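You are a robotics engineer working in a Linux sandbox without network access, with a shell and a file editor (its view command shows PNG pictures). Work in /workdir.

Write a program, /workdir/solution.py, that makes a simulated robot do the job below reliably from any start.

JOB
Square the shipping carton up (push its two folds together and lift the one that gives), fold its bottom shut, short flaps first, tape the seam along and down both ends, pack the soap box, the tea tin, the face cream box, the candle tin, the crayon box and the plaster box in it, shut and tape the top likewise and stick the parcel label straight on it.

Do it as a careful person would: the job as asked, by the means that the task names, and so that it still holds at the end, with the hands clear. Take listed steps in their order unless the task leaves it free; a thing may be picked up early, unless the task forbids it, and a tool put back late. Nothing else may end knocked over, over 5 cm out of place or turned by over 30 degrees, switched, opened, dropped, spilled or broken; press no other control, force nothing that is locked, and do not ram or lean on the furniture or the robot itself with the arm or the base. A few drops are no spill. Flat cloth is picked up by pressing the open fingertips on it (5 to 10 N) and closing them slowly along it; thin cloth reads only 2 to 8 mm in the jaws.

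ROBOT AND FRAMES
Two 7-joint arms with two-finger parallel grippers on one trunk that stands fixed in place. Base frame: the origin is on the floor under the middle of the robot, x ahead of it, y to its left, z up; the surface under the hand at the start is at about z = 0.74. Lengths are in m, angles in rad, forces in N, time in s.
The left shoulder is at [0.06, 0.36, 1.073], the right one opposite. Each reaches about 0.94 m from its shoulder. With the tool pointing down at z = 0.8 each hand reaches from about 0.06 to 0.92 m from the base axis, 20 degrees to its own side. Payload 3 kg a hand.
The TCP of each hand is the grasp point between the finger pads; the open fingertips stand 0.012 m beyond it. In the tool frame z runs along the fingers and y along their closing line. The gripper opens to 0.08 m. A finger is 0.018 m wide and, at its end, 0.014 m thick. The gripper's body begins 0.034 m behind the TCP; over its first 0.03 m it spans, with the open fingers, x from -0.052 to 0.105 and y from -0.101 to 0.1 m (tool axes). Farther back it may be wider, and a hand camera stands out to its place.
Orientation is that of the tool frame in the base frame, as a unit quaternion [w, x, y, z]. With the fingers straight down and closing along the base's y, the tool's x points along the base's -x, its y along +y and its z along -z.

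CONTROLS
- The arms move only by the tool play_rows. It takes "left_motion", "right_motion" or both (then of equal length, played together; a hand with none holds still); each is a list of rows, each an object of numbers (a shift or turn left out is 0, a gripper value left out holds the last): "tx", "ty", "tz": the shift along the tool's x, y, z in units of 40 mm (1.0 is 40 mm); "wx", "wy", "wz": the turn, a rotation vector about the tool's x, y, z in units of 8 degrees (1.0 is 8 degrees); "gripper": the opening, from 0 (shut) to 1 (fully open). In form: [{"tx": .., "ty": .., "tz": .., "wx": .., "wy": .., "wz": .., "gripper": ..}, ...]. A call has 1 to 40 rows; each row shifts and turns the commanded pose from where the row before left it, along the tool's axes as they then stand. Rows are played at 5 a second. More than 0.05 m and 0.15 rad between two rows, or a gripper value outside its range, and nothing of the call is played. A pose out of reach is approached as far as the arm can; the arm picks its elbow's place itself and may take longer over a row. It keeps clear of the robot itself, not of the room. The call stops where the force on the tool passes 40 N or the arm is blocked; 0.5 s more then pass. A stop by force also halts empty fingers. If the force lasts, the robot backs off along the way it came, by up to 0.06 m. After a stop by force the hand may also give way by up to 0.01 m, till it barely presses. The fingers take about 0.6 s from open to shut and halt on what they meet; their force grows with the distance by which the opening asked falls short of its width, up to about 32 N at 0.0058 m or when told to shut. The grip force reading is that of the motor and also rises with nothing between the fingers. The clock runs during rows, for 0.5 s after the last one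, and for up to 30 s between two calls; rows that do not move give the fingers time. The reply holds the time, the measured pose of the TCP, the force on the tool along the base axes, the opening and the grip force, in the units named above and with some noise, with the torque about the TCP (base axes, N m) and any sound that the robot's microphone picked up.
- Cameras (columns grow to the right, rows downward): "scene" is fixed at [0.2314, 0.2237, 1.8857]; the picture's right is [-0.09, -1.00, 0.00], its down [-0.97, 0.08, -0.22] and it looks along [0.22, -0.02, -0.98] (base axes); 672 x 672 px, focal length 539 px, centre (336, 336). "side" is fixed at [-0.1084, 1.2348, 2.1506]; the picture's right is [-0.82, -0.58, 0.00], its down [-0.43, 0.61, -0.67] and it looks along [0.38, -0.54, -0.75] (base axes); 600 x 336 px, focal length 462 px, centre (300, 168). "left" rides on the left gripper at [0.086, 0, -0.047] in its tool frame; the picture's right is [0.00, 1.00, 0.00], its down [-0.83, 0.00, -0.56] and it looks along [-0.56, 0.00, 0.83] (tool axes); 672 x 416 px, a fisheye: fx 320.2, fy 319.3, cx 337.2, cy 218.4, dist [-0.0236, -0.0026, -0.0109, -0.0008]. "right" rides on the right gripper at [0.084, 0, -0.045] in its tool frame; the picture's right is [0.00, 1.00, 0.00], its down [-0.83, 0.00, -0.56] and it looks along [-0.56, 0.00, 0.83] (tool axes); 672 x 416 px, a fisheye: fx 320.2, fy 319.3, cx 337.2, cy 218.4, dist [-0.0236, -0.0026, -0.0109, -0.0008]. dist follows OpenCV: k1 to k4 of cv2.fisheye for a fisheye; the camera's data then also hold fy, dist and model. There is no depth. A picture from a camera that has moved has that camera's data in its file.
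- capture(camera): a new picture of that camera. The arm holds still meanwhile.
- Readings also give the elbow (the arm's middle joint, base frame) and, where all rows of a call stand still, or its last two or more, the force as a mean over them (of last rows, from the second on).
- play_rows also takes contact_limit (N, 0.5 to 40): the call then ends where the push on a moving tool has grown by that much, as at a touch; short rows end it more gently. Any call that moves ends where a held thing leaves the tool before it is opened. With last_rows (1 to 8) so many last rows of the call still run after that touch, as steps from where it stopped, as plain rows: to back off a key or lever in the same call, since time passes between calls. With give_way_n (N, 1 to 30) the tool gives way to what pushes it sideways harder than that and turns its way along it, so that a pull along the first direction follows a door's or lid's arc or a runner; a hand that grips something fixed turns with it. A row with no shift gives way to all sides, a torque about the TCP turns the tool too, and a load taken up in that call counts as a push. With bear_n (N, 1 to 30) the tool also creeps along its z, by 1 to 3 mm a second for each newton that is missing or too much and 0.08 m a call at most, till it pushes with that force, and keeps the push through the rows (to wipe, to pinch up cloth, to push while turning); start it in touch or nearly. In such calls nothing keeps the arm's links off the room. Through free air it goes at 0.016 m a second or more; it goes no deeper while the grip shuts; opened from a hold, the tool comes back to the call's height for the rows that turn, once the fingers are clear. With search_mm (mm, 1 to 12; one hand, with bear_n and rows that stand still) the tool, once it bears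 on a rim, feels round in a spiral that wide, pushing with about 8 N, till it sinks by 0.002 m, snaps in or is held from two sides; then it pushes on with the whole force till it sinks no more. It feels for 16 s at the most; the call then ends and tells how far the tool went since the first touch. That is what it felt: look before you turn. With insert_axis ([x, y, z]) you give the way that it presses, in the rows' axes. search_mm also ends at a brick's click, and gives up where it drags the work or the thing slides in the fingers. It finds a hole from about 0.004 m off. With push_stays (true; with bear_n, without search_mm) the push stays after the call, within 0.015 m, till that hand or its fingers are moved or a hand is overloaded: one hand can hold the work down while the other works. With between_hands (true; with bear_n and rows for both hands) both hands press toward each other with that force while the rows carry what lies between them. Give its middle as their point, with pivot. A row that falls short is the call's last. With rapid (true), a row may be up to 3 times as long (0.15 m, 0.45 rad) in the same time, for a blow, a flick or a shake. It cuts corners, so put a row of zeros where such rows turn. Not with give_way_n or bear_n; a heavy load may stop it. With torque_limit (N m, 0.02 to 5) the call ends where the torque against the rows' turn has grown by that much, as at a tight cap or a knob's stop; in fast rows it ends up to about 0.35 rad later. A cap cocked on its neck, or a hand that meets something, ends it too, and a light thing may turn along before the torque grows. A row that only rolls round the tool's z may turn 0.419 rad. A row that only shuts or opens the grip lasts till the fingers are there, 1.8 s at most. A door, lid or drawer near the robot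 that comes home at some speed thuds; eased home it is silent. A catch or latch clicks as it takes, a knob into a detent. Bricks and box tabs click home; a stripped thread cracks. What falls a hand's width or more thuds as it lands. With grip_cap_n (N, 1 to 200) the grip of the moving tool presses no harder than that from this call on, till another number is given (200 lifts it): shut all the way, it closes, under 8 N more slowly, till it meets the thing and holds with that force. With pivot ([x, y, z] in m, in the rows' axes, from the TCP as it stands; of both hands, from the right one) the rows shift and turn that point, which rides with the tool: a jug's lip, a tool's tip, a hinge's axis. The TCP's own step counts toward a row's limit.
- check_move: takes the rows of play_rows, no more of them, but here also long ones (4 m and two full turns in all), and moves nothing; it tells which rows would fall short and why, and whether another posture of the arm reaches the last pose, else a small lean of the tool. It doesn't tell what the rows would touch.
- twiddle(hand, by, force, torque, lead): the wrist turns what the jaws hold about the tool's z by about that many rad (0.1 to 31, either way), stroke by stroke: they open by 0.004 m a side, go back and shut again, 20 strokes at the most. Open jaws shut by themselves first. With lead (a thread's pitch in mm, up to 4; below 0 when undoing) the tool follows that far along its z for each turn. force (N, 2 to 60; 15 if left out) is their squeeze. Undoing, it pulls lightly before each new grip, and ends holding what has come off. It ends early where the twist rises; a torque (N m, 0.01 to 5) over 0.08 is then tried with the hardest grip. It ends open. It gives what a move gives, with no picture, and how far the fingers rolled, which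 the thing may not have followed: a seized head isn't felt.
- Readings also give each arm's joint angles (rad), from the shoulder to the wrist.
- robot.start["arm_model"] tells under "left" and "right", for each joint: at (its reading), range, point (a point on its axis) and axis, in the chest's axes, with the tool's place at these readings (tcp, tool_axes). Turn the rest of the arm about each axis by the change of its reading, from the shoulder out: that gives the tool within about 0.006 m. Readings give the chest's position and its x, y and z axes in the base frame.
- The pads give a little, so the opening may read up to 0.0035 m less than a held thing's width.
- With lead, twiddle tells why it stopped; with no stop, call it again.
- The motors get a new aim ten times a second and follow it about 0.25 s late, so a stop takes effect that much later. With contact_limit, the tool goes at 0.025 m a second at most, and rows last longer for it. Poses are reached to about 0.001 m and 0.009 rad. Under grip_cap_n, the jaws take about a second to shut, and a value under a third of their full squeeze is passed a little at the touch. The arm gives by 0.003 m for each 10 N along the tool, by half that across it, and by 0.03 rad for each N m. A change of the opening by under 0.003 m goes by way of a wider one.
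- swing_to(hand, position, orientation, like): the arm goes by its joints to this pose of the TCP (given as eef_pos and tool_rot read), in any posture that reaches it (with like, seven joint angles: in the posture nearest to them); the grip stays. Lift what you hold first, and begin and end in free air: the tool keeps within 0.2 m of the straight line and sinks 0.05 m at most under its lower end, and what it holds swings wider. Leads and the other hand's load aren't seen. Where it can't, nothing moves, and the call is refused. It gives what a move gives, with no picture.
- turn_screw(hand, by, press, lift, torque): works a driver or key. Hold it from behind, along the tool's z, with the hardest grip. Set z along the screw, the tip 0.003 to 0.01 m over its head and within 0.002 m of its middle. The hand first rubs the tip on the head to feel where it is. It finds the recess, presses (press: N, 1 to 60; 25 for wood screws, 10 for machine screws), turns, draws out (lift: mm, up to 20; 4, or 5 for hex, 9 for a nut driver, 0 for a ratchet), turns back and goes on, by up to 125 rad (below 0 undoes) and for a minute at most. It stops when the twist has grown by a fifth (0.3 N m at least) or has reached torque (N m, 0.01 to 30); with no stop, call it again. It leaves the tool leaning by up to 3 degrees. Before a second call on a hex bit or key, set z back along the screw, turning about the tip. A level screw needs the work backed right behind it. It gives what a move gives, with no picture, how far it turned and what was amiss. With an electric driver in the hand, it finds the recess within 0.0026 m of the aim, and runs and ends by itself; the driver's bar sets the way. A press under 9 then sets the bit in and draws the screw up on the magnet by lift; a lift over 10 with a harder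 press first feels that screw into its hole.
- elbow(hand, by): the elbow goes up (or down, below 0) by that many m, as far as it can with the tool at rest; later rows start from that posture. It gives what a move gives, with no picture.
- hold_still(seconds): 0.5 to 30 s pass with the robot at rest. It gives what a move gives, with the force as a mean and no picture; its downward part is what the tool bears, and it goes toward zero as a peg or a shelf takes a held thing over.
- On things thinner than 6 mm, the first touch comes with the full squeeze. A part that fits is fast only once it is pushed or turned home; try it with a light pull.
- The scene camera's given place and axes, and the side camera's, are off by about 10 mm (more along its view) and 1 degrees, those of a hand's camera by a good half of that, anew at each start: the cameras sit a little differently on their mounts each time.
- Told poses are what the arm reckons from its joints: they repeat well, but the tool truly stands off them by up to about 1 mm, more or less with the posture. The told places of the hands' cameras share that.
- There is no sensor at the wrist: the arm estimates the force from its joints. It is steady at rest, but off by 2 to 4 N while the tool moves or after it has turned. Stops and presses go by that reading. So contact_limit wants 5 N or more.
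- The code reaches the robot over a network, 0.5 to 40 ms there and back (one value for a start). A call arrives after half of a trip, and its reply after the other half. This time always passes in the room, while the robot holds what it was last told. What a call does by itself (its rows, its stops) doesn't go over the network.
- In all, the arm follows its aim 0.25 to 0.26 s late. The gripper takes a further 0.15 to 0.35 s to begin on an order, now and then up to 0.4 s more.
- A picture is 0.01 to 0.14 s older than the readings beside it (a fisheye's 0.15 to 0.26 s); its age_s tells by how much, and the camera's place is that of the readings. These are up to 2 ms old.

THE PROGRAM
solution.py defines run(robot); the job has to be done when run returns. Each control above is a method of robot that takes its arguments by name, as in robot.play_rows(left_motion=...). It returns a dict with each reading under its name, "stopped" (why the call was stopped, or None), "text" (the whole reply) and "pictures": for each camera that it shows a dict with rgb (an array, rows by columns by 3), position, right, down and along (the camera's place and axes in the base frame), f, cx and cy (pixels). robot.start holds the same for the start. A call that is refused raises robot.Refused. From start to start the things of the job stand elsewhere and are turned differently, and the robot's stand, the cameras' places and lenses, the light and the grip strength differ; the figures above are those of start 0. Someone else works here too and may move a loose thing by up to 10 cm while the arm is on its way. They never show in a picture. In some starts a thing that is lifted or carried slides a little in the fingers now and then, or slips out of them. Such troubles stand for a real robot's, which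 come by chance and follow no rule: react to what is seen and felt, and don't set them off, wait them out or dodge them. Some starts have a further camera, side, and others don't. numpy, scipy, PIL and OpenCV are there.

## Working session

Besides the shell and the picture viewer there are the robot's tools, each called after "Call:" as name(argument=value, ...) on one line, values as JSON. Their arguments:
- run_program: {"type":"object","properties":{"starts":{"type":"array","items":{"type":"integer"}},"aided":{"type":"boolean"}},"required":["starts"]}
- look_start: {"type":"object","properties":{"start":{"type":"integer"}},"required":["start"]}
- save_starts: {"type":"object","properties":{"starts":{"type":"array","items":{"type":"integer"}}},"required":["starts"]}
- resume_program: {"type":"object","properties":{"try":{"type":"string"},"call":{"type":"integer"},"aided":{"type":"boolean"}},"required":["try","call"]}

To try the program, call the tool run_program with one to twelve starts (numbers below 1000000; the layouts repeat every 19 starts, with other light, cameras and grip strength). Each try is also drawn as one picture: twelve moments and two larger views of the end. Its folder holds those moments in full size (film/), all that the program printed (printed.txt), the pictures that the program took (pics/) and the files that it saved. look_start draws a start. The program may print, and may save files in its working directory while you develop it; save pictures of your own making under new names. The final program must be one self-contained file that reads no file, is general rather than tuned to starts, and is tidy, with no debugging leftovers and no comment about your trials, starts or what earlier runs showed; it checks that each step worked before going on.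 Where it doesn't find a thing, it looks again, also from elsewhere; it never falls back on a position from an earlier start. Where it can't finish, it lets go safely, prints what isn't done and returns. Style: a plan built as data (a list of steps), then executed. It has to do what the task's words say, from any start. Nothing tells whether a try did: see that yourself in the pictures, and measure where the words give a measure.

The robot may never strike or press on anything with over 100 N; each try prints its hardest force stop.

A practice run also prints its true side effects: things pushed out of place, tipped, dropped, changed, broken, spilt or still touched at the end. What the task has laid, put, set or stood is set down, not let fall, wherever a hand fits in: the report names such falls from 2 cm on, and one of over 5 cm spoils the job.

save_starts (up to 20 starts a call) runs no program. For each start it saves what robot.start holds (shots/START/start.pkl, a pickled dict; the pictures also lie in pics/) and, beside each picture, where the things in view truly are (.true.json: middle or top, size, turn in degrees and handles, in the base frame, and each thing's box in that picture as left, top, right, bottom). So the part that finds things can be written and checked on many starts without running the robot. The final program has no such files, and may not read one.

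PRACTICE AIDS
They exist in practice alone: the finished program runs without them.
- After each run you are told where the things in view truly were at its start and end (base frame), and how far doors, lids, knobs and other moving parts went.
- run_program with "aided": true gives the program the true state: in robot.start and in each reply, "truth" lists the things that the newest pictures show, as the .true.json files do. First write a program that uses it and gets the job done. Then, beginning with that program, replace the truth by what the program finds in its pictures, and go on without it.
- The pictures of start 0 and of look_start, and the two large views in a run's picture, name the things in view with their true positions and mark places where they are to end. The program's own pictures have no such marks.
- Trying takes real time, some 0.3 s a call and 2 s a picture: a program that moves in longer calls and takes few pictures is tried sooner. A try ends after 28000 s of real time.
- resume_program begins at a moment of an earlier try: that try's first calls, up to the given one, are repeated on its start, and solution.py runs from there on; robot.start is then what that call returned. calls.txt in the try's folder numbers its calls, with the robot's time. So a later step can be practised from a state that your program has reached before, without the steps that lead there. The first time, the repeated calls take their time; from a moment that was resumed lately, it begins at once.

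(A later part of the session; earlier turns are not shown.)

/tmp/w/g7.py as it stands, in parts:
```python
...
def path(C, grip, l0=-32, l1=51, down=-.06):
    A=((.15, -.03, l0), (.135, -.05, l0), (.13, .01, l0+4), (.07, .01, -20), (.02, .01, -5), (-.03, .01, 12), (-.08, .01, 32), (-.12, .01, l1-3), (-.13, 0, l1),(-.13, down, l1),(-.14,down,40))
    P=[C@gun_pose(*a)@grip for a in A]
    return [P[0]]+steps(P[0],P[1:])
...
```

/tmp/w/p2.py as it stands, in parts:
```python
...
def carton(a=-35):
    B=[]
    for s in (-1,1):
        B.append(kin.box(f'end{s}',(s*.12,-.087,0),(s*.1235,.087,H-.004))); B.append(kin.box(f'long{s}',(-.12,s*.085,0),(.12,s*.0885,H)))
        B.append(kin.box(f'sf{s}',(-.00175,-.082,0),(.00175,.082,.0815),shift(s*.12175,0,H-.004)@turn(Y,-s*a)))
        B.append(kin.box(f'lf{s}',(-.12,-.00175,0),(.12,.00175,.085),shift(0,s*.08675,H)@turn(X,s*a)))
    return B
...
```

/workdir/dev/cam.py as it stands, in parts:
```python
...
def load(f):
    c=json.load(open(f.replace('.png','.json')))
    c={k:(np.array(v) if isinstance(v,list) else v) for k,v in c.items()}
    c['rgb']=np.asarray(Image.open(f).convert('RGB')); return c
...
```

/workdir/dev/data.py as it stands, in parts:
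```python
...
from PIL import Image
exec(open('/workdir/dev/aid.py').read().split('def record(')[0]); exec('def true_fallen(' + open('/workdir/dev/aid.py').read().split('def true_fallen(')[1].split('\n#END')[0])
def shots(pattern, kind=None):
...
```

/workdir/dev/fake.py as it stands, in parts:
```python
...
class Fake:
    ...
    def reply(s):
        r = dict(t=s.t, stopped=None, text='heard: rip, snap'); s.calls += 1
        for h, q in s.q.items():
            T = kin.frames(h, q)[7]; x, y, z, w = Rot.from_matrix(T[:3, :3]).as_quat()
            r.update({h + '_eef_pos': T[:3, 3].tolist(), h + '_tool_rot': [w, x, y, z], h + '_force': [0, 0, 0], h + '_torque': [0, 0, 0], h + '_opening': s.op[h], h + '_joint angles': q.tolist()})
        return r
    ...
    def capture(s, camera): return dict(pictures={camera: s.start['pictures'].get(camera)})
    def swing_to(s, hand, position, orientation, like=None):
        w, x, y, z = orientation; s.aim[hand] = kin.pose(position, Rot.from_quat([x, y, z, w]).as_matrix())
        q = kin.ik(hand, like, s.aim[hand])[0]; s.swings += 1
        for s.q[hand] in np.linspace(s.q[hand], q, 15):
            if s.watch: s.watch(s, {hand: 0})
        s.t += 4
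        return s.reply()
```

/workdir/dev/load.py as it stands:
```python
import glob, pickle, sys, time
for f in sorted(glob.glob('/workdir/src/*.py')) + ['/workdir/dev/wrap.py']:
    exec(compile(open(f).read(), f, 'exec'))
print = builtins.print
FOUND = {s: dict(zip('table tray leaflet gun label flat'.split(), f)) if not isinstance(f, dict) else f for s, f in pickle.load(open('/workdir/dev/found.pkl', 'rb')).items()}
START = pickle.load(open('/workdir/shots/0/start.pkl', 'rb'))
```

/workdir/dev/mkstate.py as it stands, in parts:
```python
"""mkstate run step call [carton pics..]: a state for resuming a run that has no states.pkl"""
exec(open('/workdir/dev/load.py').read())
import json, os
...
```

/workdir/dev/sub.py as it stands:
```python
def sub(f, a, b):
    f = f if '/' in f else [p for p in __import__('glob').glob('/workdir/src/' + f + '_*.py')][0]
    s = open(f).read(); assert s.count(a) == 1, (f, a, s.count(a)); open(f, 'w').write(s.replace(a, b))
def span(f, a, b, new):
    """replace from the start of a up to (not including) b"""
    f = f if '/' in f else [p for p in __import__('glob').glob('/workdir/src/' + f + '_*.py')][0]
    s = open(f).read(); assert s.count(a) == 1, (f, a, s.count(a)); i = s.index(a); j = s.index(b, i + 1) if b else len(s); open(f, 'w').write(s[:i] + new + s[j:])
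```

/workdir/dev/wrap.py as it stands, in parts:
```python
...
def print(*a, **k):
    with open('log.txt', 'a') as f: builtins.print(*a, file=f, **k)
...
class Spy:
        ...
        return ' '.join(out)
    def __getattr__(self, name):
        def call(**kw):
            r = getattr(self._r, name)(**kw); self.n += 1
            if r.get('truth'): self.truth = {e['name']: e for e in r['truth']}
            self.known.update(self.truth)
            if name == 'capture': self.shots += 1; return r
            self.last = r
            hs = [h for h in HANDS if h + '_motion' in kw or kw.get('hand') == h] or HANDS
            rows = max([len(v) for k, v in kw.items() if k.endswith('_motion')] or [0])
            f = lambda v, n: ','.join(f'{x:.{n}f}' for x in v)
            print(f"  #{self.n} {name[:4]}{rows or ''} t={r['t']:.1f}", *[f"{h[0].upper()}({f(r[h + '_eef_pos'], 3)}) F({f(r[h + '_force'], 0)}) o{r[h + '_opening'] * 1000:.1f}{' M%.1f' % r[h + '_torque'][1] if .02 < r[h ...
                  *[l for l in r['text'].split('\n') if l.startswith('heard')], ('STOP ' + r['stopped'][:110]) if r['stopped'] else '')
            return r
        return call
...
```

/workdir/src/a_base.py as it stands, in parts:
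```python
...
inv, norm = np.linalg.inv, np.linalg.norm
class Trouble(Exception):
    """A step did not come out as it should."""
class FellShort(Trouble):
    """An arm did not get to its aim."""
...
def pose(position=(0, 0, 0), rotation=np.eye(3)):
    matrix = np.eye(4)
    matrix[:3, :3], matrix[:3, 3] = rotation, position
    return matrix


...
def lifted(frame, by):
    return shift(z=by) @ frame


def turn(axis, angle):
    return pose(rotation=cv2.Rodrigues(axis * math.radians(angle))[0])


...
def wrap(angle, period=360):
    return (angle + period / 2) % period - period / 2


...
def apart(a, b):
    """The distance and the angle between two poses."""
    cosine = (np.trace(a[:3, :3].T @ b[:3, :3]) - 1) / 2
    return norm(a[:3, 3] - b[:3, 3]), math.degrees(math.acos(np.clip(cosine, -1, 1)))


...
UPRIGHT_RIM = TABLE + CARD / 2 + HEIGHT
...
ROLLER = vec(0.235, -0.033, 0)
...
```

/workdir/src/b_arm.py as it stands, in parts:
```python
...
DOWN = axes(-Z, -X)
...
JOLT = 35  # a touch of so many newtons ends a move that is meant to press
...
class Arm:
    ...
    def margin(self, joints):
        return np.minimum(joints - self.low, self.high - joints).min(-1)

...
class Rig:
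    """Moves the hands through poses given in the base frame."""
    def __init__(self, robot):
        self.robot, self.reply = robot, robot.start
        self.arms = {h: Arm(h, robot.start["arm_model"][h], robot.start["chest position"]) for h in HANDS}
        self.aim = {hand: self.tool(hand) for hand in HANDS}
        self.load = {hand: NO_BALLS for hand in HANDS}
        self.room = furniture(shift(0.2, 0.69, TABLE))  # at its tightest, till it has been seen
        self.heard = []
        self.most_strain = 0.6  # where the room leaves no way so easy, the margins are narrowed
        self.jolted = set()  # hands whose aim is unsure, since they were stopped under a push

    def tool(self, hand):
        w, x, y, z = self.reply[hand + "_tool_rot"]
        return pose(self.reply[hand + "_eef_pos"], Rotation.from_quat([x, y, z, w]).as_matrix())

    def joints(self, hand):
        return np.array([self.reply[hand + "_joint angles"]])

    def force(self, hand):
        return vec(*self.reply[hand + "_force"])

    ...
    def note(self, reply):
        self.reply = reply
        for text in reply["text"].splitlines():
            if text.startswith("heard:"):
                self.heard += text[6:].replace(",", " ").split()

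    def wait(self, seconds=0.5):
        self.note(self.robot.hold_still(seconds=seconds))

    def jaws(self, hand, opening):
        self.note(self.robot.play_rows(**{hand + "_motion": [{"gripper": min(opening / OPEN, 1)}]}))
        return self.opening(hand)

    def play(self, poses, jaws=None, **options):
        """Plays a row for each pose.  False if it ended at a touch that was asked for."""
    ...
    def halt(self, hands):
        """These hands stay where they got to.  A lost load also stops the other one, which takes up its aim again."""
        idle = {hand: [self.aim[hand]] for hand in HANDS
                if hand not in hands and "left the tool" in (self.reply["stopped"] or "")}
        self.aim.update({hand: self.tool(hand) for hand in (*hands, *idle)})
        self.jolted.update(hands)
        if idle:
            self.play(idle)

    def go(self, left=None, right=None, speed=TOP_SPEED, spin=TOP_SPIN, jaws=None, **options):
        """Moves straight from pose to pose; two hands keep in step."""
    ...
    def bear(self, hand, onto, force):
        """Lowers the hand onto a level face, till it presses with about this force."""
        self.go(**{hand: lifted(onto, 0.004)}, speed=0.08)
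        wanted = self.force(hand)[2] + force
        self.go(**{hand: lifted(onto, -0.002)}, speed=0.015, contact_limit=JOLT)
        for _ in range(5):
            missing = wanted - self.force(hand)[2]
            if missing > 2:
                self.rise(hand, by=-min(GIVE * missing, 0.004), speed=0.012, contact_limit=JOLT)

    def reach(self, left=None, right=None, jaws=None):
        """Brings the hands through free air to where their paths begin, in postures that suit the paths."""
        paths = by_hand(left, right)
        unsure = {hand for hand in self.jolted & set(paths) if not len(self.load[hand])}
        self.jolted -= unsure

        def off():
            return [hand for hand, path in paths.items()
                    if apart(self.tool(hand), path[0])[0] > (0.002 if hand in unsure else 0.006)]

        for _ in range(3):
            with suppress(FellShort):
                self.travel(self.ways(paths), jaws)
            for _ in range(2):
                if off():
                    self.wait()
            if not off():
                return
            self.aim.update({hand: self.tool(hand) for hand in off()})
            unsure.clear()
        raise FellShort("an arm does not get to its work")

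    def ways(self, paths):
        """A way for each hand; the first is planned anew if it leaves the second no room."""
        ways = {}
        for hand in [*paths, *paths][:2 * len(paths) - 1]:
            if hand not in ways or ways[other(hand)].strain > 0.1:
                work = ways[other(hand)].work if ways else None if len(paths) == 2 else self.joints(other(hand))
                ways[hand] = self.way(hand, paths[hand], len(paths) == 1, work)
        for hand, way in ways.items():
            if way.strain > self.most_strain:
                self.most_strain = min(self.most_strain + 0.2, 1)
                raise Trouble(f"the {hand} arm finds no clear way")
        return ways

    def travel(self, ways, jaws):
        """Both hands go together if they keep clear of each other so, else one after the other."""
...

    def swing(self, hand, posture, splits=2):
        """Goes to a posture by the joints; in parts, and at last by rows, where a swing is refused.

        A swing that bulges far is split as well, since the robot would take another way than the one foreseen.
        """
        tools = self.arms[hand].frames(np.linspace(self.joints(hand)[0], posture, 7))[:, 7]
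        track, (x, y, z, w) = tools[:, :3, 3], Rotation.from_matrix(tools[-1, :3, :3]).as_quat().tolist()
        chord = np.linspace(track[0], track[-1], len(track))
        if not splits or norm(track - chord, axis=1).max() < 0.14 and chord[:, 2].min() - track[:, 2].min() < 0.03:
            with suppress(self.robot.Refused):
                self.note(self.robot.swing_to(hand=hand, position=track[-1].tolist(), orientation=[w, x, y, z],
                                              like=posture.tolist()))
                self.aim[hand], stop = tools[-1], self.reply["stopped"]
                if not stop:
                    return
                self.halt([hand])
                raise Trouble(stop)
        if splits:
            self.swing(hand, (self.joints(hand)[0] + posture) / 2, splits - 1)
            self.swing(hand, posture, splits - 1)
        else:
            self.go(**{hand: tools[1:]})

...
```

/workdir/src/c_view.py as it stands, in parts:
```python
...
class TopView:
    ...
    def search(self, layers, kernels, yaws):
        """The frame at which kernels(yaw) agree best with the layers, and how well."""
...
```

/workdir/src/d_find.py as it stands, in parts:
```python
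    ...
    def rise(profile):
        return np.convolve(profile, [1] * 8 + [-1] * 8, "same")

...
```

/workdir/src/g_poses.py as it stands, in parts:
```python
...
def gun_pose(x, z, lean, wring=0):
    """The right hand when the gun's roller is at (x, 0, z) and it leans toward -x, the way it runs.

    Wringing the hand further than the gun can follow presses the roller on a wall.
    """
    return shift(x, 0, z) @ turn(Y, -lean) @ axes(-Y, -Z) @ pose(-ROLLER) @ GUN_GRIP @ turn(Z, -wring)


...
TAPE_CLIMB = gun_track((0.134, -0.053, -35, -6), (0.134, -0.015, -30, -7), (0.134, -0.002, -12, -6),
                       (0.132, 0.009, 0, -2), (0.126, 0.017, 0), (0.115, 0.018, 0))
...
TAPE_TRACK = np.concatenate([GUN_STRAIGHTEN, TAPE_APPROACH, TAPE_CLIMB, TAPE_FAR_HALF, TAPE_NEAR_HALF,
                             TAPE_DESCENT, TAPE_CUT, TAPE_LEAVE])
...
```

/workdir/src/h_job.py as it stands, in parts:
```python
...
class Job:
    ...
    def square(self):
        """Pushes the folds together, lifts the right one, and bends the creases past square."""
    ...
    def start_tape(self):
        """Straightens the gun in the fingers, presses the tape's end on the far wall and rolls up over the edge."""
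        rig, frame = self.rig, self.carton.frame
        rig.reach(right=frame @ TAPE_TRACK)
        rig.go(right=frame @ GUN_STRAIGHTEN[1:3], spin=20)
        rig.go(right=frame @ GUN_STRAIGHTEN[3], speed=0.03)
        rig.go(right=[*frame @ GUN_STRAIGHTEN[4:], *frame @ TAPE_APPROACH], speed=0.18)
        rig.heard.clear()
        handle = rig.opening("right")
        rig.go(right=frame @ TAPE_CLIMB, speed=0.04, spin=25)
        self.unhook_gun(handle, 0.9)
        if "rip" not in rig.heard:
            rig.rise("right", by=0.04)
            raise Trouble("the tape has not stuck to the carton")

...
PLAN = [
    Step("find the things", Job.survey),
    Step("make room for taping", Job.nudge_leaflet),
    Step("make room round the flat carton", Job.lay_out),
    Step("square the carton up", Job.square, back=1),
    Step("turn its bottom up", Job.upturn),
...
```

```bash
cd /workdir; cat > /tmp/e_drift.py <<'P'

def run(robot):
    rig = Rig(robot); h = "right"
    P = [pose(p) @ turn(Z, yaw) @ turn(X, r) @ DOWN for p, yaw, r in (((0.42, -0.12, 1.12), 0, 0), ((0.7, -0.1, 1.15), 20, 20), ((0.55, -0.45, 1.0), -20, 0), ((0.35, -0.3, 1.25), 0, 30))]
    def d(): 
        t, a = rig.tool(h), rig.aim[h]
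        return f"{((t - a)[:3, 3] * 1000).round(1)} r{Rotation.from_matrix(t[:3, :3] @ a[:3, :3].T).as_rotvec(True).round(2)}"
    def loop(name):
        print(name)
        for p in P:
            rig.go(right=p); a = d(); rig.wait(); print('  ', a, '->', d(), rig.force(h).round())
    np.set_printoptions(suppress=True)
    loop('start')
    def swing(tool):
        x, y, z, w = Rotation.from_matrix(tool[:3, :3]).as_quat().tolist(); j = rig.joints(h)[0]; t = rig.reply['t']
        rig.note(robot.swing_to(hand=h, position=tool[:3, 3].tolist(), orientation=[w, x, y, z], like=j.tolist())); rig.aim[h] = tool
        print('swing', d(), (rig.joints(h)[0] - j).round(2), round(rig.reply['t'] - t, 1))
    swing(P[3]); loop('after swing in place')
    swing(P[0]); loop('after swing')
    rig.go(right=pose((0.5, 0.0, 0.80)) @ DOWN); print(rig.go(right=pose((0.5, 0.0, 0.74)) @ DOWN, contact_limit=10), rig.reply['stopped']); rig.rise(h, by=0.2)
    loop('after touch')
    swing(P[3]); loop('after swing in place')
    rig.go(right=pose((0.5, 0.0, 0.85)) @ DOWN); print(rig.go(right=pose((0.5, 0.0, 0.83)) @ DOWN, contact_limit=10)); rig.rise(h, by=0.2)
    loop('after no touch')
    rig.jaws(h, 0); rig.jaws(h, 0.08); robot.capture(camera=h)
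    loop('after jaws')
P
./build /tmp/e_drift.py
```

```text
2611 solution.py
```

Call:
run_program(starts=[1010], aided=true)

```text
start 1010: the program ran to its end; ended at 107 s after 68 calls; force stops 0; side effects: none; picture: runs/080_start1010/film.png
truly, at the start (base frame, m): shipping carton middle [0.599, 0.059, 0.742], turned -82.0 degrees; soap box middle [0.561, 0.328, 0.758], turned 59.0 degrees; shipping carton inside top [0.555, 0.053, 0.828], turned -82.0 degrees; tea tin middle [0.617, 0.41, 0.765], turned 76.0 degrees; face cream box middle [0.674, 0.493, 0.765], turned 52.0 degrees; candle tin middle [0.632, 0.279, 0.761], turned 21.0 degrees; crayon box middle [0.688, 0.362, 0.754], turned 54.0 degrees; plaster box middle [0.745, 0.445, 0.757], turned 60.0 degrees; parcel label middle [0.691, -0.48, 0.815], turned -80.0 degrees; shipping carton back bottom flap middle [0.53, -0.123, 0.752], turned to 0.0 degrees (shut 90.0, open 0.0); shipping carton back wall middle [0.623, -0.109, 0.752], turned to 178.0 degrees (shut 90.0, open 0.0); shipping carton right bottom flap middle [0.539, -0.157, 0.745], turned to -0.0 degrees (shut 90.0, open 0.0); shipping carton right wall middle [0.628, -0.144, 0.745], turned to 2.0 degrees (shut 90.0, open 0.0); shipping carton back top flap middle [0.716, -0.096, 0.752], turned to 0.0 degrees (shut 90.0, open 0.0); blue tape gun middle [0.673, -0.297, 0.769], turned 11.0 degrees; shipping carton front bottom flap middle [0.506, 0.046, 0.742], turned to 0.0 degrees (shut 90.0, open 0.0)
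truly, at the end (base frame, m): shipping carton middle [0.599, 0.059, 0.742], turned -82.0 degrees; soap box middle [0.561, 0.328, 0.758], turned 59.0 degrees; shipping carton inside top [0.555, 0.053, 0.829], turned -82.0 degrees; tea tin middle [0.617, 0.41, 0.765], turned 76.0 degrees; face cream box middle [0.674, 0.493, 0.765], turned 52.0 degrees; candle tin middle [0.632, 0.279, 0.761], turned 21.0 degrees; crayon box middle [0.688, 0.362, 0.754], turned 54.0 degrees; plaster box middle [0.745, 0.445, 0.757], turned 60.0 degrees; parcel label middle [0.691, -0.48, 0.815], turned -80.0 degrees; picking tray middle [0.653, 0.386, 0.747], turned 56.0 degrees; shipping carton left bottom flap middle [0.505, 0.081, 0.749], turned to 0.0 degrees (shut 90.0, open 0.0); shipping carton left wall middle [0.594, 0.094, 0.749], turned to 2.0 degrees (shut 90.0, open 0.0)
truly, parts that move: shipping carton back bottom flap turns from 90 (shut) to 0 (open) degrees: 0 at the start, 0 to 0.4 on the way, 0.4 at the end; shipping carton back wall turns from 90 (shut) to 0 (open) degrees: 178 at the start, 178 to 178 on the way, 178 at the end; shipping carton right bottom flap turns from 90 (shut) to 0 (open) degrees: -0 at the start, -0.1 to -0 on the way, -0.1 at the end; shipping carton right wall turns from 90 (shut) to 0 (open) degrees: 2 at the start, 2 to 2 on the way, 2 at the end; shipping carton back top flap turns from 90 (shut) to 0 (open) degrees: 0 at the start, 0 to 0 on the way, 0 at the end; shipping carton front bottom flap turns from 90 (shut) to 0 (open) degrees: 0 at the start, 0 to 0 on the way, 0 at the end; shipping carton left bottom flap turns from 90 (shut) to 0 (open) degrees: 0 at the start, 0 to 0 on the way, 0 at the end; shipping carton left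 wall turns from 90 (shut) to 0 (open) degrees: 2 at the start, 2 to 2 on the way, 2 at the end
9 -0.25] [2. 0. 3.]
   [0.9 0.7 0.3] r[ 0.21 -0.15 -0.04] -> [0.8 0.7 0.2] r[ 0.23 -0.04 -0.04] [-1. -1. -1.]
   [-0.3  0.7 -0.1] r[-0.09  0.06 -0.22] -> [ 0.   0.6 -0.3] r[ 0.02  0.06 -0.22] [ 0.  1. -0.]
swing [-0.4 -0.4 -0.2] r[ 0.11 -0.34 -0.11] [ 0.17  0.44  0.45 -0.05 -0.29 -0.41  0.49] 2.2
after swing
   [-0.3 -0.4 -0.2] r[ 0.11 -0.23 -0.11] -> [-0.3 -0.4 -0.2] r[ 0.11 -0.23 -0.11] [0. 1. 1.]
   [-0.8  0.2  0.2] r[-0.14  0.09 -0.1 ] -> [-0.8  0.2  0.3] r[-0.14  0.09 -0.1 ] [2. 2. 2.]
   [0.2 0.3 0.1] r[-0.    0.   -0.04] -> [0.2 0.3 0. ] r[-0.    0.   -0.04] [-3.  3.  1.]
   [-0.3  1.1 -0.9] r[-0.45  0.03 -0.11] -> [-0.7  0.4 -0.2] r[ 0.02 -0.08 -0.14] [ 1. -0.  2.]
False stopped in row 2 (right hand): the force on the tool changed by as much as was asked; the commanded pose now lies on the row's line, as far along as the tool got
after touch
   [ 1.2 -0.7 -0.6] r[ 0.23 -0.11  0.23] -> [ 1.1 -0.6 -0.3] r[ 0.   -0.    0.23] [-0.  2. -1.]
   [ 1.6  1.3 -0.1] r[-0.01  0.17  0.27] -> [ 1.7  1.  -0.6] r[-0.02  0.07  0.12] [-0.  2.  1.]
   [ 2.2 -0.1 -1. ] r[ 0.13  0.09 -0.04] -> [ 2.5  0.3 -1.3] r[0.04 0.23 0.08] [-2.  1. -2.]
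   [ 2.7 -0.9 -0.1] r[-0.2  -0.06  0.22] -> [ 2.9 -1.1 -0.1] r[0.02 0.16 0.28] [-0.  2. -1.]
swing [ 0.4 -0.4 -0.5] r[-0.09  0.16  0.28] [-0.   -0.01  0.    0.01  0.    0.    0.  ] 0.7
after swing in place
   [-0.2 -0.4  0.6] r[-0.11  0.23  0.11] -> [0.3 0.4 0. ] r[0.11 0.11 0.11] [ 1.  2. -1.]
   [0.2 0.6 0.8] r[-0.02  0.07  0.12] -> [ 0.3  0.4 -0.1] r[-0.    0.   -0.12] [1. 2. 1.]
   [ 0.3 -0.2  0.2] r[ 0.21 -0.15 -0.15] -> [0.4 0.2 0.1] r[ 0.23 -0.04 -0.04] [-1.  1. -2.]
   [ 0.4  1.  -0.6] r[-0.45 -0.22 -0.06] -> [ 0.1  0.8 -0.3] r[-0.2  0.   0. ] [2. 0. 0.]
True
after no touch
   [-0.1 -0.3 -0.5] r[ 0.11 -0.23 -0.11] -> [ 0.1  0.  -0.3] r[-0.11 -0.   -0.11] [ 0.  1. -1.]
   [ 0.  -0.3  0.6] r[-0.23 -0.04 -0.11] -> [ 0.  -0.3  0.8] r[-0.23 -0.04 -0.11] [1. 1. 2.]
   [-0.2  0.4 -0.3] r[ 0.23 -0.04 -0.15] -> [-0.1  0.4 -0.3] r[ 0.23 -0.04 -0.15] [1. 1. 0.]
   [-0.7  0.8 -0.7] r[-0.09 -0.52 -0.26] -> [-0.4  0.8 -0.6] r[ 0.02 -0.3  -0.2 ] [ 0. -1. -0.]
after jaws
   [-0.7  0.4 -0.2] r[-0.11 -0.23  0.11] -> [-0.4  0.5 -0.2] r[ 0.11 -0.34  0.11] [0. 2. 3.]
   [ 0.3 -0.6  1.4] r[-0.11 -0.06  0.11] -> [ 0.5 -0.6  0.3] r[-0.09 -0.17  0.09] [-0.  0.  1.]
   [0.5 0.6 0.1] r[ 0.07 -0.25  0.08] -> [0.5 0.7 0. ] r[ 0.07 -0.25  0.08] [-1.  1. -1.]
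   [-0.1  1.7 -1. ] r[-0.34 -0.19 -0.17] -> [-0.1  1.7 -1. ] r[-0.09 -0.08 -0.14] [-1. -1.  2.]
```

```bash
cd /workdir; cat runs/0[4-7]*/log.txt runs/078*/printed.txt | grep -h "^Trouble in" | sed -e "s/^[^:]*: //; s/[0-9]\+/N/g; s/left\b\|right\b/H/g" | grep -i "stop\|block\|comm" | sort | uniq -c | cut -c1-420; head -30 runs/080_start1010/printed.txt | head -12; sed -n 118,178p src/b_arm.py; sed -n 368,496p src/b_arm.py
```

```text
      1 stopped (H hand): the arm was blocked; the commanded pose is now the measured one
      4 stopped (H hand): the force on the tool passed its limit at N N (the readings are from after the stop); the commanded pose is now the measured one
      6 stopped (H hand): the held thing H the tool; the commanded pose is now the measured one
      1 stopped in row N (H hand): the arm was blocked (forearm on something outside); the commanded pose is now the measured one
      1 stopped in row N (H hand): the arm was blocked (upper arm on something outside); the commanded pose is now the measured one
     31 stopped in row N (H hand): the force on the tool passed its limit at N N (the readings are from after the stop); the commanded pose is now the measured one
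     16 stopped in row N (H hand): the held thing H the tool; the commanded pose is now the measured one
start
   [-0.1  0.1 -0.7] r[ 0.   -0.34  0.  ] -> [-0.4 -0.1  0. ] r[0. 0. 0.] [2. 2. 0.]
   [ 0.3 -0.6 -0.3] r[0.11 0.1  0.14] -> [-0.2 -0.4  0.2] r[ 0.11 -0.02  0.1 ] [0. 4. 2.]
   [-0.5 -0.5 -1. ] r[ 0.23 -0.04 -0.04] -> [-0.1 -0.1 -0.7] r[ 0.11 -0.02  0.08] [-1.  2. -1.]
   [-0.4 -0.3 -0.9] r[ 0.02 -0.25  0.05] -> [-0.5 -0.3 -0.6] r[ 0.13 -0.    0.  ] [ 2. -1.  2.]
swing [-0.1  0.2 -0.2] r[0.13 0.   0.  ] [ 0.  0.  0. -0.  0.  0.  0.] 0.8
after swing in place
   [-0.4 -0.3  0.5] r[-0.    0.11  0.23] -> [-0.2  0.5 -0.4] r[ 0.23 -0.11  0.23] [3. 3. 0.]
   [-0.3 -0.5 -0.7] r[ 0.01 -0.11 -0.14] -> [ 0.4 -0.1 -0.3] r[ 0.01 -0.09 -0.25] [2. 0. 3.]
   [0.9 0.7 0.3] r[ 0.21 -0.15 -0.04] -> [0.8 0.7 0.2] r[ 0.23 -0.04 -0.04] [-1. -1. -1.]
   [-0.3  0.7 -0.1] r[-0.09  0.06 -0.22] -> [ 0.   0.6 -0.3] r[ 0.02  0.06 -0.22] [ 0.  1. -0.]
swing [-0.4 -0.4 -0.2] r[ 0.11 -0.34 -0.11] [ 0.17  0.44  0.45 -0.05 -0.29 -0.41  0.49] 2.2
    def span(self, tool):
        """How far the wrist is from the shoulder."""
        return norm(apply(tool, (0, 0, -0.207)) - self.shoulder)

    def margin(self, joints):
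        return np.minimum(joints - self.low, self.high - joints).min(-1)

    def follow(self, joints, path):
        """The joints along a path, when they move as little as they can, and the worst miss."""
        trail, miss = [], np.zeros(len(joints))
        for goal in path:
            for _ in range(3):
                frames = self.frames(joints)
                tool, spin = frames[:, 7], frames[:, :7, :3, 2] * self.signs[:, None]
                twist = goal[:3, :3] @ tool[:, :3, :3].transpose(0, 2, 1)
                twist = (twist - twist.transpose(0, 2, 1))[:, (2, 0, 1), (1, 2, 0)] / 2
                error = np.concatenate([goal[:3, 3] - tool[:, :3, 3], twist], 1)
                rates = np.concatenate([np.cross(spin, tool[:, None, :3, 3] - frames[:, :7, :3, 3]), spin], 2)
                for _ in range(2):
                    damped = rates.transpose(0, 2, 1) @ rates + 1e-4 * np.eye(6)
                    change = (rates @ np.linalg.solve(damped, error[..., None]))[..., 0]
                    rates[(joints + change < self.low) | (joints + change > self.high)] = 0
                change /= np.maximum(1, np.abs(change).max(1, keepdims=True) / 0.4)
                joints = np.clip(joints + change, self.low, self.high)
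            miss = np.maximum(miss, norm(error, axis=1))
            trail.append(joints)
        return np.array(trail), miss

    def postures(self, tool):
        """Postures all round the elbow's circle that put the tool at this pose."""
        m, z = self.mirror, tool[:3, 2]
        q7 = np.linspace(self.low[6], self.high[6], 400)
        x6 = -np.cos(q7)[:, None] * tool[:3, 0] + np.sin(m * q7)[:, None] * tool[:3, 1]
        wrist = tool[:3, 3] - 0.207 * z - 0.088 * x6 - self.shoulder
        span, way = norm(wrist, axis=1), unit(wrist)
        upper, fore = math.hypot(0.316, 0.0825), math.hypot(0.384, 0.0825)
        found = []
        with np.errstate(invalid="ignore"):
            at_wrist, at_shoulder = (np.arccos((a * a + span ** 2 - b * b) / (2 * a * span)) + math.asin(0.0825 / a)
                                     for a, b in ((fore, upper), (upper, fore)))
            aside, ahead = (way * x6).sum(1), way @ z
            for flip in (1, -1):
                q6 = np.arctan2(aside, ahead) + flip * np.arccos(np.cos(at_wrist) / np.hypot(aside, ahead))
                z5 = np.cos(q6)[:, None] * z + np.sin(q6)[:, None] * x6
                z4, z6 = unit(np.cross(way, z5)), np.cross(x6, z)
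                z3 = np.cos(at_shoulder)[:, None] * way - np.sin(at_shoulder)[:, None] * np.cross(z4, way)
                q5 = np.arctan2((np.cross(z4, z6) * z5).sum(1), (z4 * z6).sum(1))
                for lean in (1, -1):
                    q1 = np.arctan2(lean * z3[:, 1], lean * z3[:, 0])
                    z2 = np.column_stack([-np.sin(q1), np.cos(q1), 0 * q1])
                    q3 = np.arctan2((np.cross(z2, z4) * z3).sum(1), (z2 * z4).sum(1))
                    found.append(np.column_stack([m * q1, lean * np.arccos(z3[:, 2]), m * q3,
                                                  at_wrist + at_shoulder, m * q5, q6, q7]))
            found = np.concatenate(found)
            return found[(self.margin(found) > 0) & (np.abs(found[:, 2]) < 1.6)]


# How a hand gets somewhere: rows, swings to postures, more rows; the joints foreseen on the way
# and at each pose of the path that follows.
Way = namedtuple("Way", "strain before swings after trail work path", defaults=[None] * 6)

            self.go(**{hand: tools[1:]})

    def strain(self, hand, trail, miss):
        """For each of n trails: 0 if it is followed well clear of the joints' ends and of the room."""
        arm = self.arms[hand]
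        links = arm.balls(trail.reshape(-1, 7))[:, Arm.AT_SHOULDER:]
        room, carton = (clearance(links, boxes).reshape(trail.shape[:2]).min(0)
                        for boxes in (self.boxes(but=("carton",)), self.room.get("carton") or self.room["table"]))
        return (50 * np.maximum(miss - 0.002, 0) + np.maximum(0.1 - arm.margin(trail).min(0), 0)
                + 10 * np.maximum(0.02 - room, 0) + 8 * np.clip(0.015 - carton, 0, 0.03))

    def effort(self, hand, path):
        """The least strain with which the arm can follow a path."""
        arm = self.arms[hand]
        ends = arm.postures(path[0])
        if not len(ends):
            return np.inf
        return self.strain(hand, *arm.follow(ends[::len(ends) // 20 + 1], steps(path[0], path))).min()

    def easiest(self, hand, paths, costs=None):
        """Of several paths, which may have costs of their own, the one that suits the arm best."""
        costs = np.add(costs or 0, [apart(self.aim[hand], path[0])[1] / 3000 for path in paths])
        least, best = np.inf, 0
        for k in np.argsort(costs):
            if costs[k] < least:
                least, best = min((least, best), (costs[k] + self.effort(hand, paths[k]), k))
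        if least == np.inf:
            raise Trouble(f"the {hand} arm does not reach")
        return paths[best]

    def crowding(self, hand, trail, alone, every=1, room=0.025):
        """0 for each trail that keeps as clear of the room, and of an arm that stays, as its ends allow."""
        balls = self.body(hand, trail.reshape(-1, 7)).reshape(*trail.shape[:-1], -1, 4)
        links = len(self.arms[hand].shape)
        parts = [clearances(balls[..., part, :][..., ::every, :], self.boxes())
                 for part in (slice(Arm.AT_SHOULDER, links), slice(links, None))]
        if alone:
            parts.append(spacing(balls[..., ::2 * every - 1, :], self.body(other(hand))[0, ::2 * every - 1])[..., None])

        def shortfall(gaps):
            ends = gaps[[0, -1]].min(0)
            wanted = np.minimum(ends, np.clip(ends.min(-1, keepdims=True), 0.003, room))
            return np.maximum(wanted - 0.003 - gaps.min(0), 0).max(-1)

        return 10 * sum(map(shortfall, parts))

    def jostling(self, hand, work, other_work):
        """0 if, at work, each arm's links keep clear of the other arm and its hand."""
        if other_work is None:
            return 0
        one, two = in_step(self.body(hand, work), self.body(other(hand), other_work))
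        links = len(self.arms[hand].shape)
        gap = spacing(one[:, :links], two).min()
        if len(other_work) > 1:
            gap = min(gap, spacing(one, two[:, :links]).min())
        return min(10 * max(0.02 - gap, 0), 0.4)

    def way(self, hand, path, alone, other_work):
        """The plainest way to the path's beginning that leaves the arm fit for the path."""
        marks = np.cumsum([len(steps(a, [b])) for a, b in zip([path[0], *path], path)])
        best, rows = Way(np.inf), steps(path[0], path)
        for enough, ways in ((0.03, self.ways_by_rows), (0.08, self.ways_by_swings)):
            for batch in ways(hand, rows, alone):
                for way in batch:
                    if way.strain < best.strain - 0.01:
                        work = way.work[marks - 1]
                        strain = (way.strain + self.crowding(hand, way.trail, alone)
                                  + self.jostling(hand, work, other_work))
                        if strain < best.strain - 0.01:
                            best = way._replace(strain=strain, work=work, path=path)
                if best.strain < enough:
                    return best
            if best.strain < 0.08:
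                return best
        if best.work is None:
            raise Trouble(f"the {hand} arm does not reach")
        return best

    def ways_by_rows(self, hand, work, alone):
        start = self.aim[hand]
        for route in self.routes(start, work[0]):
            rows = steps(start, route)
            gaps = clearance(np.array([placed(row, self.carried(hand)) for row in [start, *rows]]), self.boxes())
            if gaps.min() > min(0.025, *gaps[[0, -1]]) - 0.03:
                trail, miss = self.arms[hand].follow(self.joints(hand), [start] + rows + work)
                there = trail[:len(rows) + 1, 0]
                strain = self.strain(hand, trail[len(rows) // 3:], miss)[0] + max(abs(there[-1, 2]) - 1.2, 0)
                yield [Way(strain, rows, [], [], there, trail[len(there):, 0])]

    def ways_by_swings(self, hand, work, alone):
        """Straight swings first, then those by way of an easy posture, then by way of scattered ones."""
        arm, start, now = self.arms[hand], self.aim[hand], self.joints(hand)
        scatter = np.random.default_rng(0)
        for lift, tidy, spread in (*itertools.product((0.04, 0.1, 0.17), (0, 0.6), [0]), (0, 0.3, 0),
                                   (0.06, 0.4, 0.5), (0.14, 0.4, 0.6)):
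            up, down = steps(start, [lifted(start, lift)]), steps(lifted(work[0], lift), work[:1])
            ends = arm.postures(lifted(work[0], lift))
            rising, miss = arm.follow(now, up)
            if not len(ends) or lift and miss[0] > 0.004:
                continue
            ends = ends[::len(ends) // 50 + 1]
            trail, miss = arm.follow(ends, down + work)
            strains = (self.strain(hand, trail, miss) + 0.02 + (tidy + spread) / 40
                       + 0.02 * np.abs(trail[..., 2]).max(0) + 0.004 * norm(ends - now, axis=1))
            chosen = np.repeat(np.argsort(strains)[:24], 8 if spread else 1)
            middles = (rising[-1] + ends[chosen]) / 2 + scatter.normal(0, spread, (len(chosen), 7))
            middles[:, 1:6] += tidy * (Arm.EASY - middles[:, 1:6])
            middles = np.clip(middles, arm.low + 0.03, arm.high - 0.03)
            swings = np.concatenate([np.linspace(rising[-1], middles, 9), np.linspace(middles, ends[chosen], 9)[1:]])
            strains = np.maximum(strains[chosen], self.strain(hand, swings[3:], 0) + 0.03)
            wide = self.crowding(hand, swings, alone, every=2, room=0.06)
            yield [Way(strains[k] + wide[k] / 10, up, [middles[k], ends[chosen[k]]][not tidy:], down,
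                       np.concatenate([now, rising[:, 0], swings[:, k], trail[:len(down), chosen[k]]]),
                       trail[len(down):, chosen[k]]) for k in np.argsort(strains + wide)[:24]]

    @staticmethod
    def routes(start, goal):
        """Straight, then ever higher, then drawn in toward the robot; turning either way round."""
        spin = Rotation.from_matrix(goal[:3, :3] @ start[:3, :3].T).as_rotvec(True)[2]
        rounds = [0, -math.copysign(360, spin)][:1 + (abs(spin) > 50)]
        top = max(start[2, 3], goal[2, 3])
        for rise, draw in ((None, 0), (0, 0), (0.07, 0), (0.14, 0), (0.04, 0.12), (0.22, 0)):
            a, b = (end if rise is None else shift(z=top + rise - end[2, 3]) @ end for end in (start, goal))
            for extra in rounds:
                middle = [between(a, b, share) for share in (1 / 3, 2 / 3)]
                middle = [pose(m[:3, 3] - draw * X, turn(Z, extra * (k + 1) / 3)[:3, :3] @ m[:3, :3])
                          for k, m in enumerate(middle) if extra or draw]
                route = [start, a, *middle, b, goal]
                yield [to for at, to in zip(route, route[1:]) if not np.allclose(at, to)] or [goal]
```

```bash
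cd /workdir; python3 - <<'P'
s=open('/workdir/dev/wrap.py').read()
s=s.replace("""{' M%.1f' % r[h + '_torque'][1] if .02 < r[h + '_opening'] < .029 else ''}" for""","""{' M%.1f' % r[h + '_torque'][1] if .02 < r[h + '_opening'] < .029 else ''}{self.off(r, h) if name != 'swing_to' else ''}" for""")
s=s.replace("    def __getattr__(self, name):","""    def off(self, r, h):
        if not globals().get('JOB'): return ''
        d = (r[h + '_eef_pos'] - JOB.rig.aim[h][:3, 3]) * 1000
        return ' d(%.0f,%.0f,%.0f)' % tuple(d) if norm(d) > 2 else ''
    def __getattr__(self, name):""")
open('/workdir/dev/wrap.py','w').write(s)
exec(open('/workdir/dev/load.py').read())
print(TAPE_CLIMB[-1][2,3]+UPRIGHT_RIM, ROLLER)
st=pickle.load(open('/workdir/runs/072_start60/states.pkl','rb')); print(pickle.loads(st[11][2])['aim']['right'][:3,3], pickle.loads(st[31][2])['aim']['right'][:3,3])
P
cat > /tmp/e_t.py <<'P'

def start_tape(self):
    rig = self.rig; rig.wait()
    rig.go(right=pose((0.01, 0, 0.1)) @ rig.aim["right"]); rig.wait()
    rig.go(right=self.carton.frame @ gun_pose(0.115, 0.05, 0)); rig.wait()
    rig.rise("right", by=-0.002, speed=0.015)
    rig.rise("right", by=-0.004, speed=0.015)
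    rig.rise("right", by=0.0, speed=0.015, contact_limit=JOLT)
    rig.rise("right", by=-0.001, speed=0.015, contact_limit=JOLT)
    rig.rise("right", by=-0.004, speed=0.015, contact_limit=JOLT)
    rig.rise("right", by=0.011)
    tool = rig.aim["right"]; x, y, z, w = Rotation.from_matrix(tool[:3, :3]).as_quat().tolist()
    rig.note(rig.robot.swing_to(hand="right", position=tool[:3, 3].tolist(), orientation=[w, x, y, z], like=rig.joints("right")[0].tolist())); rig.wait()
    rig.go(right=self.carton.frame @ gun_pose(0.115, 0.02, 0))
    for k in range(10): rig.rise("right", by=-0.001, speed=0.015, contact_limit=JOLT)
PLAN[30] = PLAN[30]._replace(action=start_tape)
P
dev/res "078_1010:30:30" /tmp/e_t.py
```

```text
1.05675 [ 0.235 -0.033  0.   ]
[0.7144 0.0289 1.1415] [0.7159 0.0191 1.0585]
078_start1010 call 442
2779 solution.py
```

Call:
resume_program(try="078_start1010", call=442, aided=true)

```text
start 1010: the program ran to its end; ended at 741 s after 24 calls; force stops 0; side effects: parcel back top is still touched; parcel front top is still touched; tape gun is still touched; picture: runs/081_start1010/film.png
truly, at the start (base frame, m): shipping carton middle [0.599, 0.059, 0.742], turned -82.0 degrees; soap box middle [0.561, 0.328, 0.758], turned 59.0 degrees; shipping carton inside top [0.555, 0.053, 0.828], turned -82.0 degrees; tea tin middle [0.617, 0.41, 0.765], turned 76.0 degrees; face cream box middle [0.674, 0.493, 0.765], turned 52.0 degrees; candle tin middle [0.632, 0.279, 0.761], turned 21.0 degrees; crayon box middle [0.688, 0.362, 0.754], turned 54.0 degrees; plaster box middle [0.745, 0.445, 0.757], turned 60.0 degrees; parcel label middle [0.691, -0.48, 0.815], turned -80.0 degrees; shipping carton back bottom flap middle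 [0.53, -0.123, 0.752], turned to 0.0 degrees (shut 90.0, open 0.0); shipping carton back wall middle [0.623, -0.109, 0.752], turned to 178.0 degrees (shut 90.0, open 0.0); shipping carton right bottom flap middle [0.539, -0.157, 0.745], turned to -0.0 degrees (shut 90.0, open 0.0); shipping carton right wall middle [0.628, -0.144, 0.745], turned to 2.0 degrees (shut 90.0, open 0.0); shipping carton back top flap middle [0.716, -0.096, 0.752], turned to 0.0 degrees (shut 90.0, open 0.0); blue tape gun middle [0.673, -0.297, 0.769], turned 11.0 degrees; shipping carton front bottom flap middle [0.506, 0.046, 0.742], turned to 0.0 degrees (shut 90.0, open 0.0)
truly, at the end (base frame, m): shipping carton middle [0.576, 0.117, 0.792], turned -8.0 degrees; parcel label middle [0.691, -0.48, 0.815], turned -80.0 degrees; shipping carton left top flap middle [0.487, 0.042, 0.839], turned to 90.0 degrees (shut 90.0, open 0.0); shipping carton front top flap middle [0.57, 0.074, 0.843], turned to 90.3 degrees (shut 90.0, open 0.0); shipping carton back top flap middle [0.56, -0.012, 0.843], turned to 90.3 degrees (shut 90.0, open 0.0); blue tape gun middle [0.73, 0.012, 0.998], turned 96.0 degrees; shipping carton left wall middle [0.444, 0.047, 0.792], turned to 89.3 degrees (shut 90.0, open 0.0); shipping carton back wall middle [0.554, -0.055, 0.792], turned to 90.7 degrees (shut 90.0, open 0.0); shipping carton right top flap middle [0.643, 0.02, 0.839], turned to 90.0 degrees (shut 90.0, open 0.0); shipping carton right wall middle [0.686, 0.014, 0.792], turned to 89.3 degrees (shut 90.0, open 0.0); carton leaflet middle [1.018, -0.065, 0.873], turned -75.0 degrees; picking tray middle [0.653, 0.386, 0.747], turned 56.0 degrees
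truly, parts that move: shipping carton back bottom flap turns from 90 (shut) to 0 (open) degrees: 0 at the start, 0 to 0 on the way, 0 at the end; shipping carton back wall turns from 90 (shut) to 0 (open) degrees: 178 at the start, 90.7 to 178 on the way, 90.7 at the end; shipping carton right bottom flap turns from 90 (shut) to 0 (open) degrees: -0 at the start, -0 to -0 on the way, -0 at the end; shipping carton right wall turns from 90 (shut) to 0 (open) degrees: 2 at the start, 2 to 89.3 on the way, 89.3 at the end; shipping carton back top flap turns from 90 (shut) to 0 (open) degrees: 0 at the start, 0 to 90.3 on the way, 90.3 at the end; shipping carton front bottom flap turns from 90 (shut) to 0 (open) degrees: 0 at the start, 0 to 0 on the way, 0 at the end; shipping carton left top flap turns from 90 (shut) to 0 (open) degrees: 90 at the start, 90 to 90 on the way, 90 at the end; shipping carton front top flap turns from 90 (shut) to 0 (open) degrees: 90.3 at the start, 90.3 to 90.3 on the way, 90.3 at the end
flaws [] left 0
```

```bash
cd /workdir; cat runs/081*/log.txt | sed -e 's/\([^0-9]\)0\.\([0-9]\)/\1.\2/g' | cut -c1-150
```

```text
== 30 start the tape on the top's far end (call 442, cpu 0, 16:40)
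  #443 hold t=720.6 L(.504,.044,.857) F(-5,5,16) o60.5 d(-1,5,5) R(.843,.005,.939) F(-4,-5,-10) o22.0 M.1 d(-0,-4,5) | C=576,117,792,-8,90 bluet@r=39,
  #444 play3 t=721.9 R(.853,.004,1.040) F(-4,-7,-10) o22.0 M.1 d(-1,-4,6) |  
  #445 hold t=722.9 L(.504,.044,.857) F(-5,5,16) o60.5 d(-1,5,5) R(.853,.004,1.040) F(-3,-7,-10) o22.0 M.1 d(-1,-4,6) |  
  #446 play5 t=724.9 R(.713,.023,1.094) F(-4,-7,-11) o22.0 M.2 d(-1,-3,5) |  
  #447 hold t=725.9 L(.504,.043,.857) F(-5,4,16) o60.5 d(-0,5,5) R(.713,.023,1.094) F(-4,-7,-11) o22.0 M.3 d(-1,-3,5) |  
  #448 play1 t=726.6 R(.713,.022,1.092) F(-4,-8,-10) o22.0 M.3 d(-1,-4,6) |  
  #449 play2 t=727.5 R(.713,.023,1.089) F(-3,-7,-10) o22.0 M.2 d(-1,-3,6) |  
  #450 play1 t=728.3 R(.713,.023,1.088) F(-0,0,-4) o22.0 M.1 d(-1,-3,5) |  
  #451 play1 t=729.1 R(.714,.023,1.087) F(-0,0,-5) o22.0 M-.1 d(-0,-3,5) |  
  #452 play2 t=730.1 R(.714,.023,1.083) F(0,0,-3) o22.0 M.2 d(-0,-3,5) |  
  #453 play1 t=730.9 R(.713,.023,1.094) F(0,1,-5) o22.0 M.2 d(-1,-3,5) |  
  #454 swin t=731.7 R(.714,.026,1.088) F(-0,1,-3) o22.0 M.2 |  
  #455 hold t=732.7 L(.504,.043,.857) F(-4,4,16) o60.5 d(-0,5,5) R(.714,.026,1.088) F(-0,2,-3) o22.0 M.2 |  
  #456 play1 t=733.4 R(.715,.025,1.059) F(-0,-2,-4) o22.0 M.2 |  
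  #457 play1 t=734.1 R(.714,.026,1.058) F(-1,-0,-4) o22.0 M.1 |  
  #458 play1 t=734.9 R(.714,.025,1.057) F(0,1,-3) o22.0 M.1 |  
  #459 play1 t=735.6 R(.714,.026,1.056) F(2,1,-4) o22.0 M.1 |  
  #460 play1 t=736.3 R(.714,.026,1.055) F(-0,1,-3) o22.0 M.1 |  
  #461 play1 t=737.0 R(.713,.026,1.053) F(0,-0,-4) o22.0 M.1 |  
  #462 play1 t=737.8 R(.714,.026,1.053) F(-0,0,-4) o22.0 M-.0 |  
  #463 play1 t=738.5 R(.714,.026,1.052) F(1,-0,-3) o22.0 M.1 |  
  #464 play1 t=739.2 R(.714,.026,1.052) F(0,0,1) o22.0 M.2 |  heard: rip 
  #465 play1 t=739.9 R(.714,.026,1.052) F(1,-1,4) o22.0 M.1 d(0,1,2) |  
  #466 play1 t=740.7 R(.715,.026,1.052) F(0,0,6) o22.0 M.3 d(1,1,3) |  
```

```bash
cd /workdir; python3 - <<'P'
exec(open('/workdir/dev/sub.py').read())
sub('b','''        self.jolted = set()  # hands whose aim is unsure, since they were stopped under a push
''','')
sub('b','''        self.jolted.update(hands)
''','')
sub('b','''        self.go(**{hand: lifted(onto, 0.004)}, speed=0.08)
        wanted''','''        self.go(**{hand: lifted(onto, 0.004)}, speed=0.08)
        self.rise(hand, by=0, contact_limit=JOLT)  # a call that watches for a touch clears the reading's drift
        wanted''')
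s=open('src/b_arm.py').read()
a=s.index('        unsure = {hand'); b=s.index('    def ways(self, paths):')
s=s[:a]+'''
        def off(by):
            return [hand for hand, path in paths.items() if apart(self.tool(hand), path[0])[0] > by]

        for slack in (0.0025, 0.006, 0.006):
            with suppress(FellShort):
                self.travel(self.ways(paths), jaws)
            for _ in range(2):
                if off(0.006):
                    self.wait()
            if not off(slack):
                return
            for hand in off(slack):
                self.anchor(hand)
        raise FellShort("an arm does not get to its work")

    def anchor(self, hand):
        """Aims where the hand is.  Rows only shift the robot's own aim; a swing on the spot sets it as well."""
        posture, = self.joints(hand)
        free = apart(self.tool(hand), self.aim[hand])[0] < 0.01 and self.arms[hand].margin(posture) > 0.03
        self.aim[hand] = self.tool(hand)
        if free:
            self.swing_to(hand, self.aim[hand], posture)

'''+s[b:]
a=s.index('        track, (x, y, z, w) = tools'); b=s.index('        if splits:\n')
s=s[:a]+'''        track = tools[:, :3, 3]
        chord = np.linspace(track[0], track[-1], len(track))
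        slim = norm(track - chord, axis=1).max() < 0.14 and chord[:, 2].min() - track[:, 2].min() < 0.03
        if (slim or not splits) and self.swing_to(hand, tools[-1], posture):
            return
'''+s[b:]
s=s.replace('''    def swing(self, hand, posture, splits=2):''','''    def swing_to(self, hand, tool, posture):
        """False if the swing is refused."""
        x, y, z, w = Rotation.from_matrix(tool[:3, :3]).as_quat().tolist()
        try:
            self.note(self.robot.swing_to(hand=hand, position=tool[:3, 3].tolist(), orientation=[w, x, y, z],
                                          like=posture.tolist()))
        except self.robot.Refused:
            return False
        self.aim[hand], stop = tool, self.reply["stopped"]
        if stop:
            self.halt([hand])
            raise Trouble(stop)
        return True

    def swing(self, hand, posture, splits=2):''')
open('src/b_arm.py','w').write(s)
sub('h','''        rig.reach(right=frame @ TAPE_TRACK)
''','''        rig.reach(right=frame @ TAPE_TRACK)
        rig.anchor("right")
''')
s=open('dev/aid.py').read()
s+='''_anchor = Rig.anchor
def _logged_anchor(self, hand):
    j = self.joints(hand); _anchor(self, hand); print(f'ANCHOR {hand} {np.abs(self.joints(hand) - j).max():.2f} margin {self.arms[hand].margin(j)[0]:.2f}')
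Rig.anchor = _logged_anchor
'''
open('dev/aid.py','w').write(s)
import re,glob
for f in sorted(glob.glob('/workdir/runs/07[0-7]*/log.txt')+glob.glob('/workdir/runs/069*/log.txt')):
    t=open(f).read(); m=re.search(r'== \d square.*?(?=\n==|\Z)',t,re.S)
    if m:
        for l in m[0].split('\n'):
            g=re.search(r'play(\d\d) .*L\(.*?,.*?,0.75\d\) (F\(.*?\)).*R\(.*?,.*?,(0.[89].*?)\) (F\(.*?\)).*\|(.*)',l)
            if g: print(f[14:-8],g[1],g[2],g[3],g[4],re.sub(r'[br]w=\d+ ','',g[5])[:50])
P
cat runs/078_start101[34]/printed.txt
```

```text
075_start68 27 F(0,3,-1) 0.894 F(-1,-2,0)  lw=55 C=530,284,743,-90,0 STOP stopped in row 21 
077_start68 18 F(0,12,6) 0.930 F(-0,-5,18)  lw=99 C=531,243,742,-90,0 
Trouble in the step 'square the carton up': stopped in row 18 (right hand): the force on the tool passed its limit at 40 N (the readings are from after the stop); the commanded pose is now the measured one
The parcel is packed, taped and labelled.
Trouble in the step 'square the carton up': stopped in row 18 (right hand): the force on the tool passed its limit at 40 N (the readings are from after the stop); the commanded pose is now the measured one
The parcel is packed, taped and labelled.
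```

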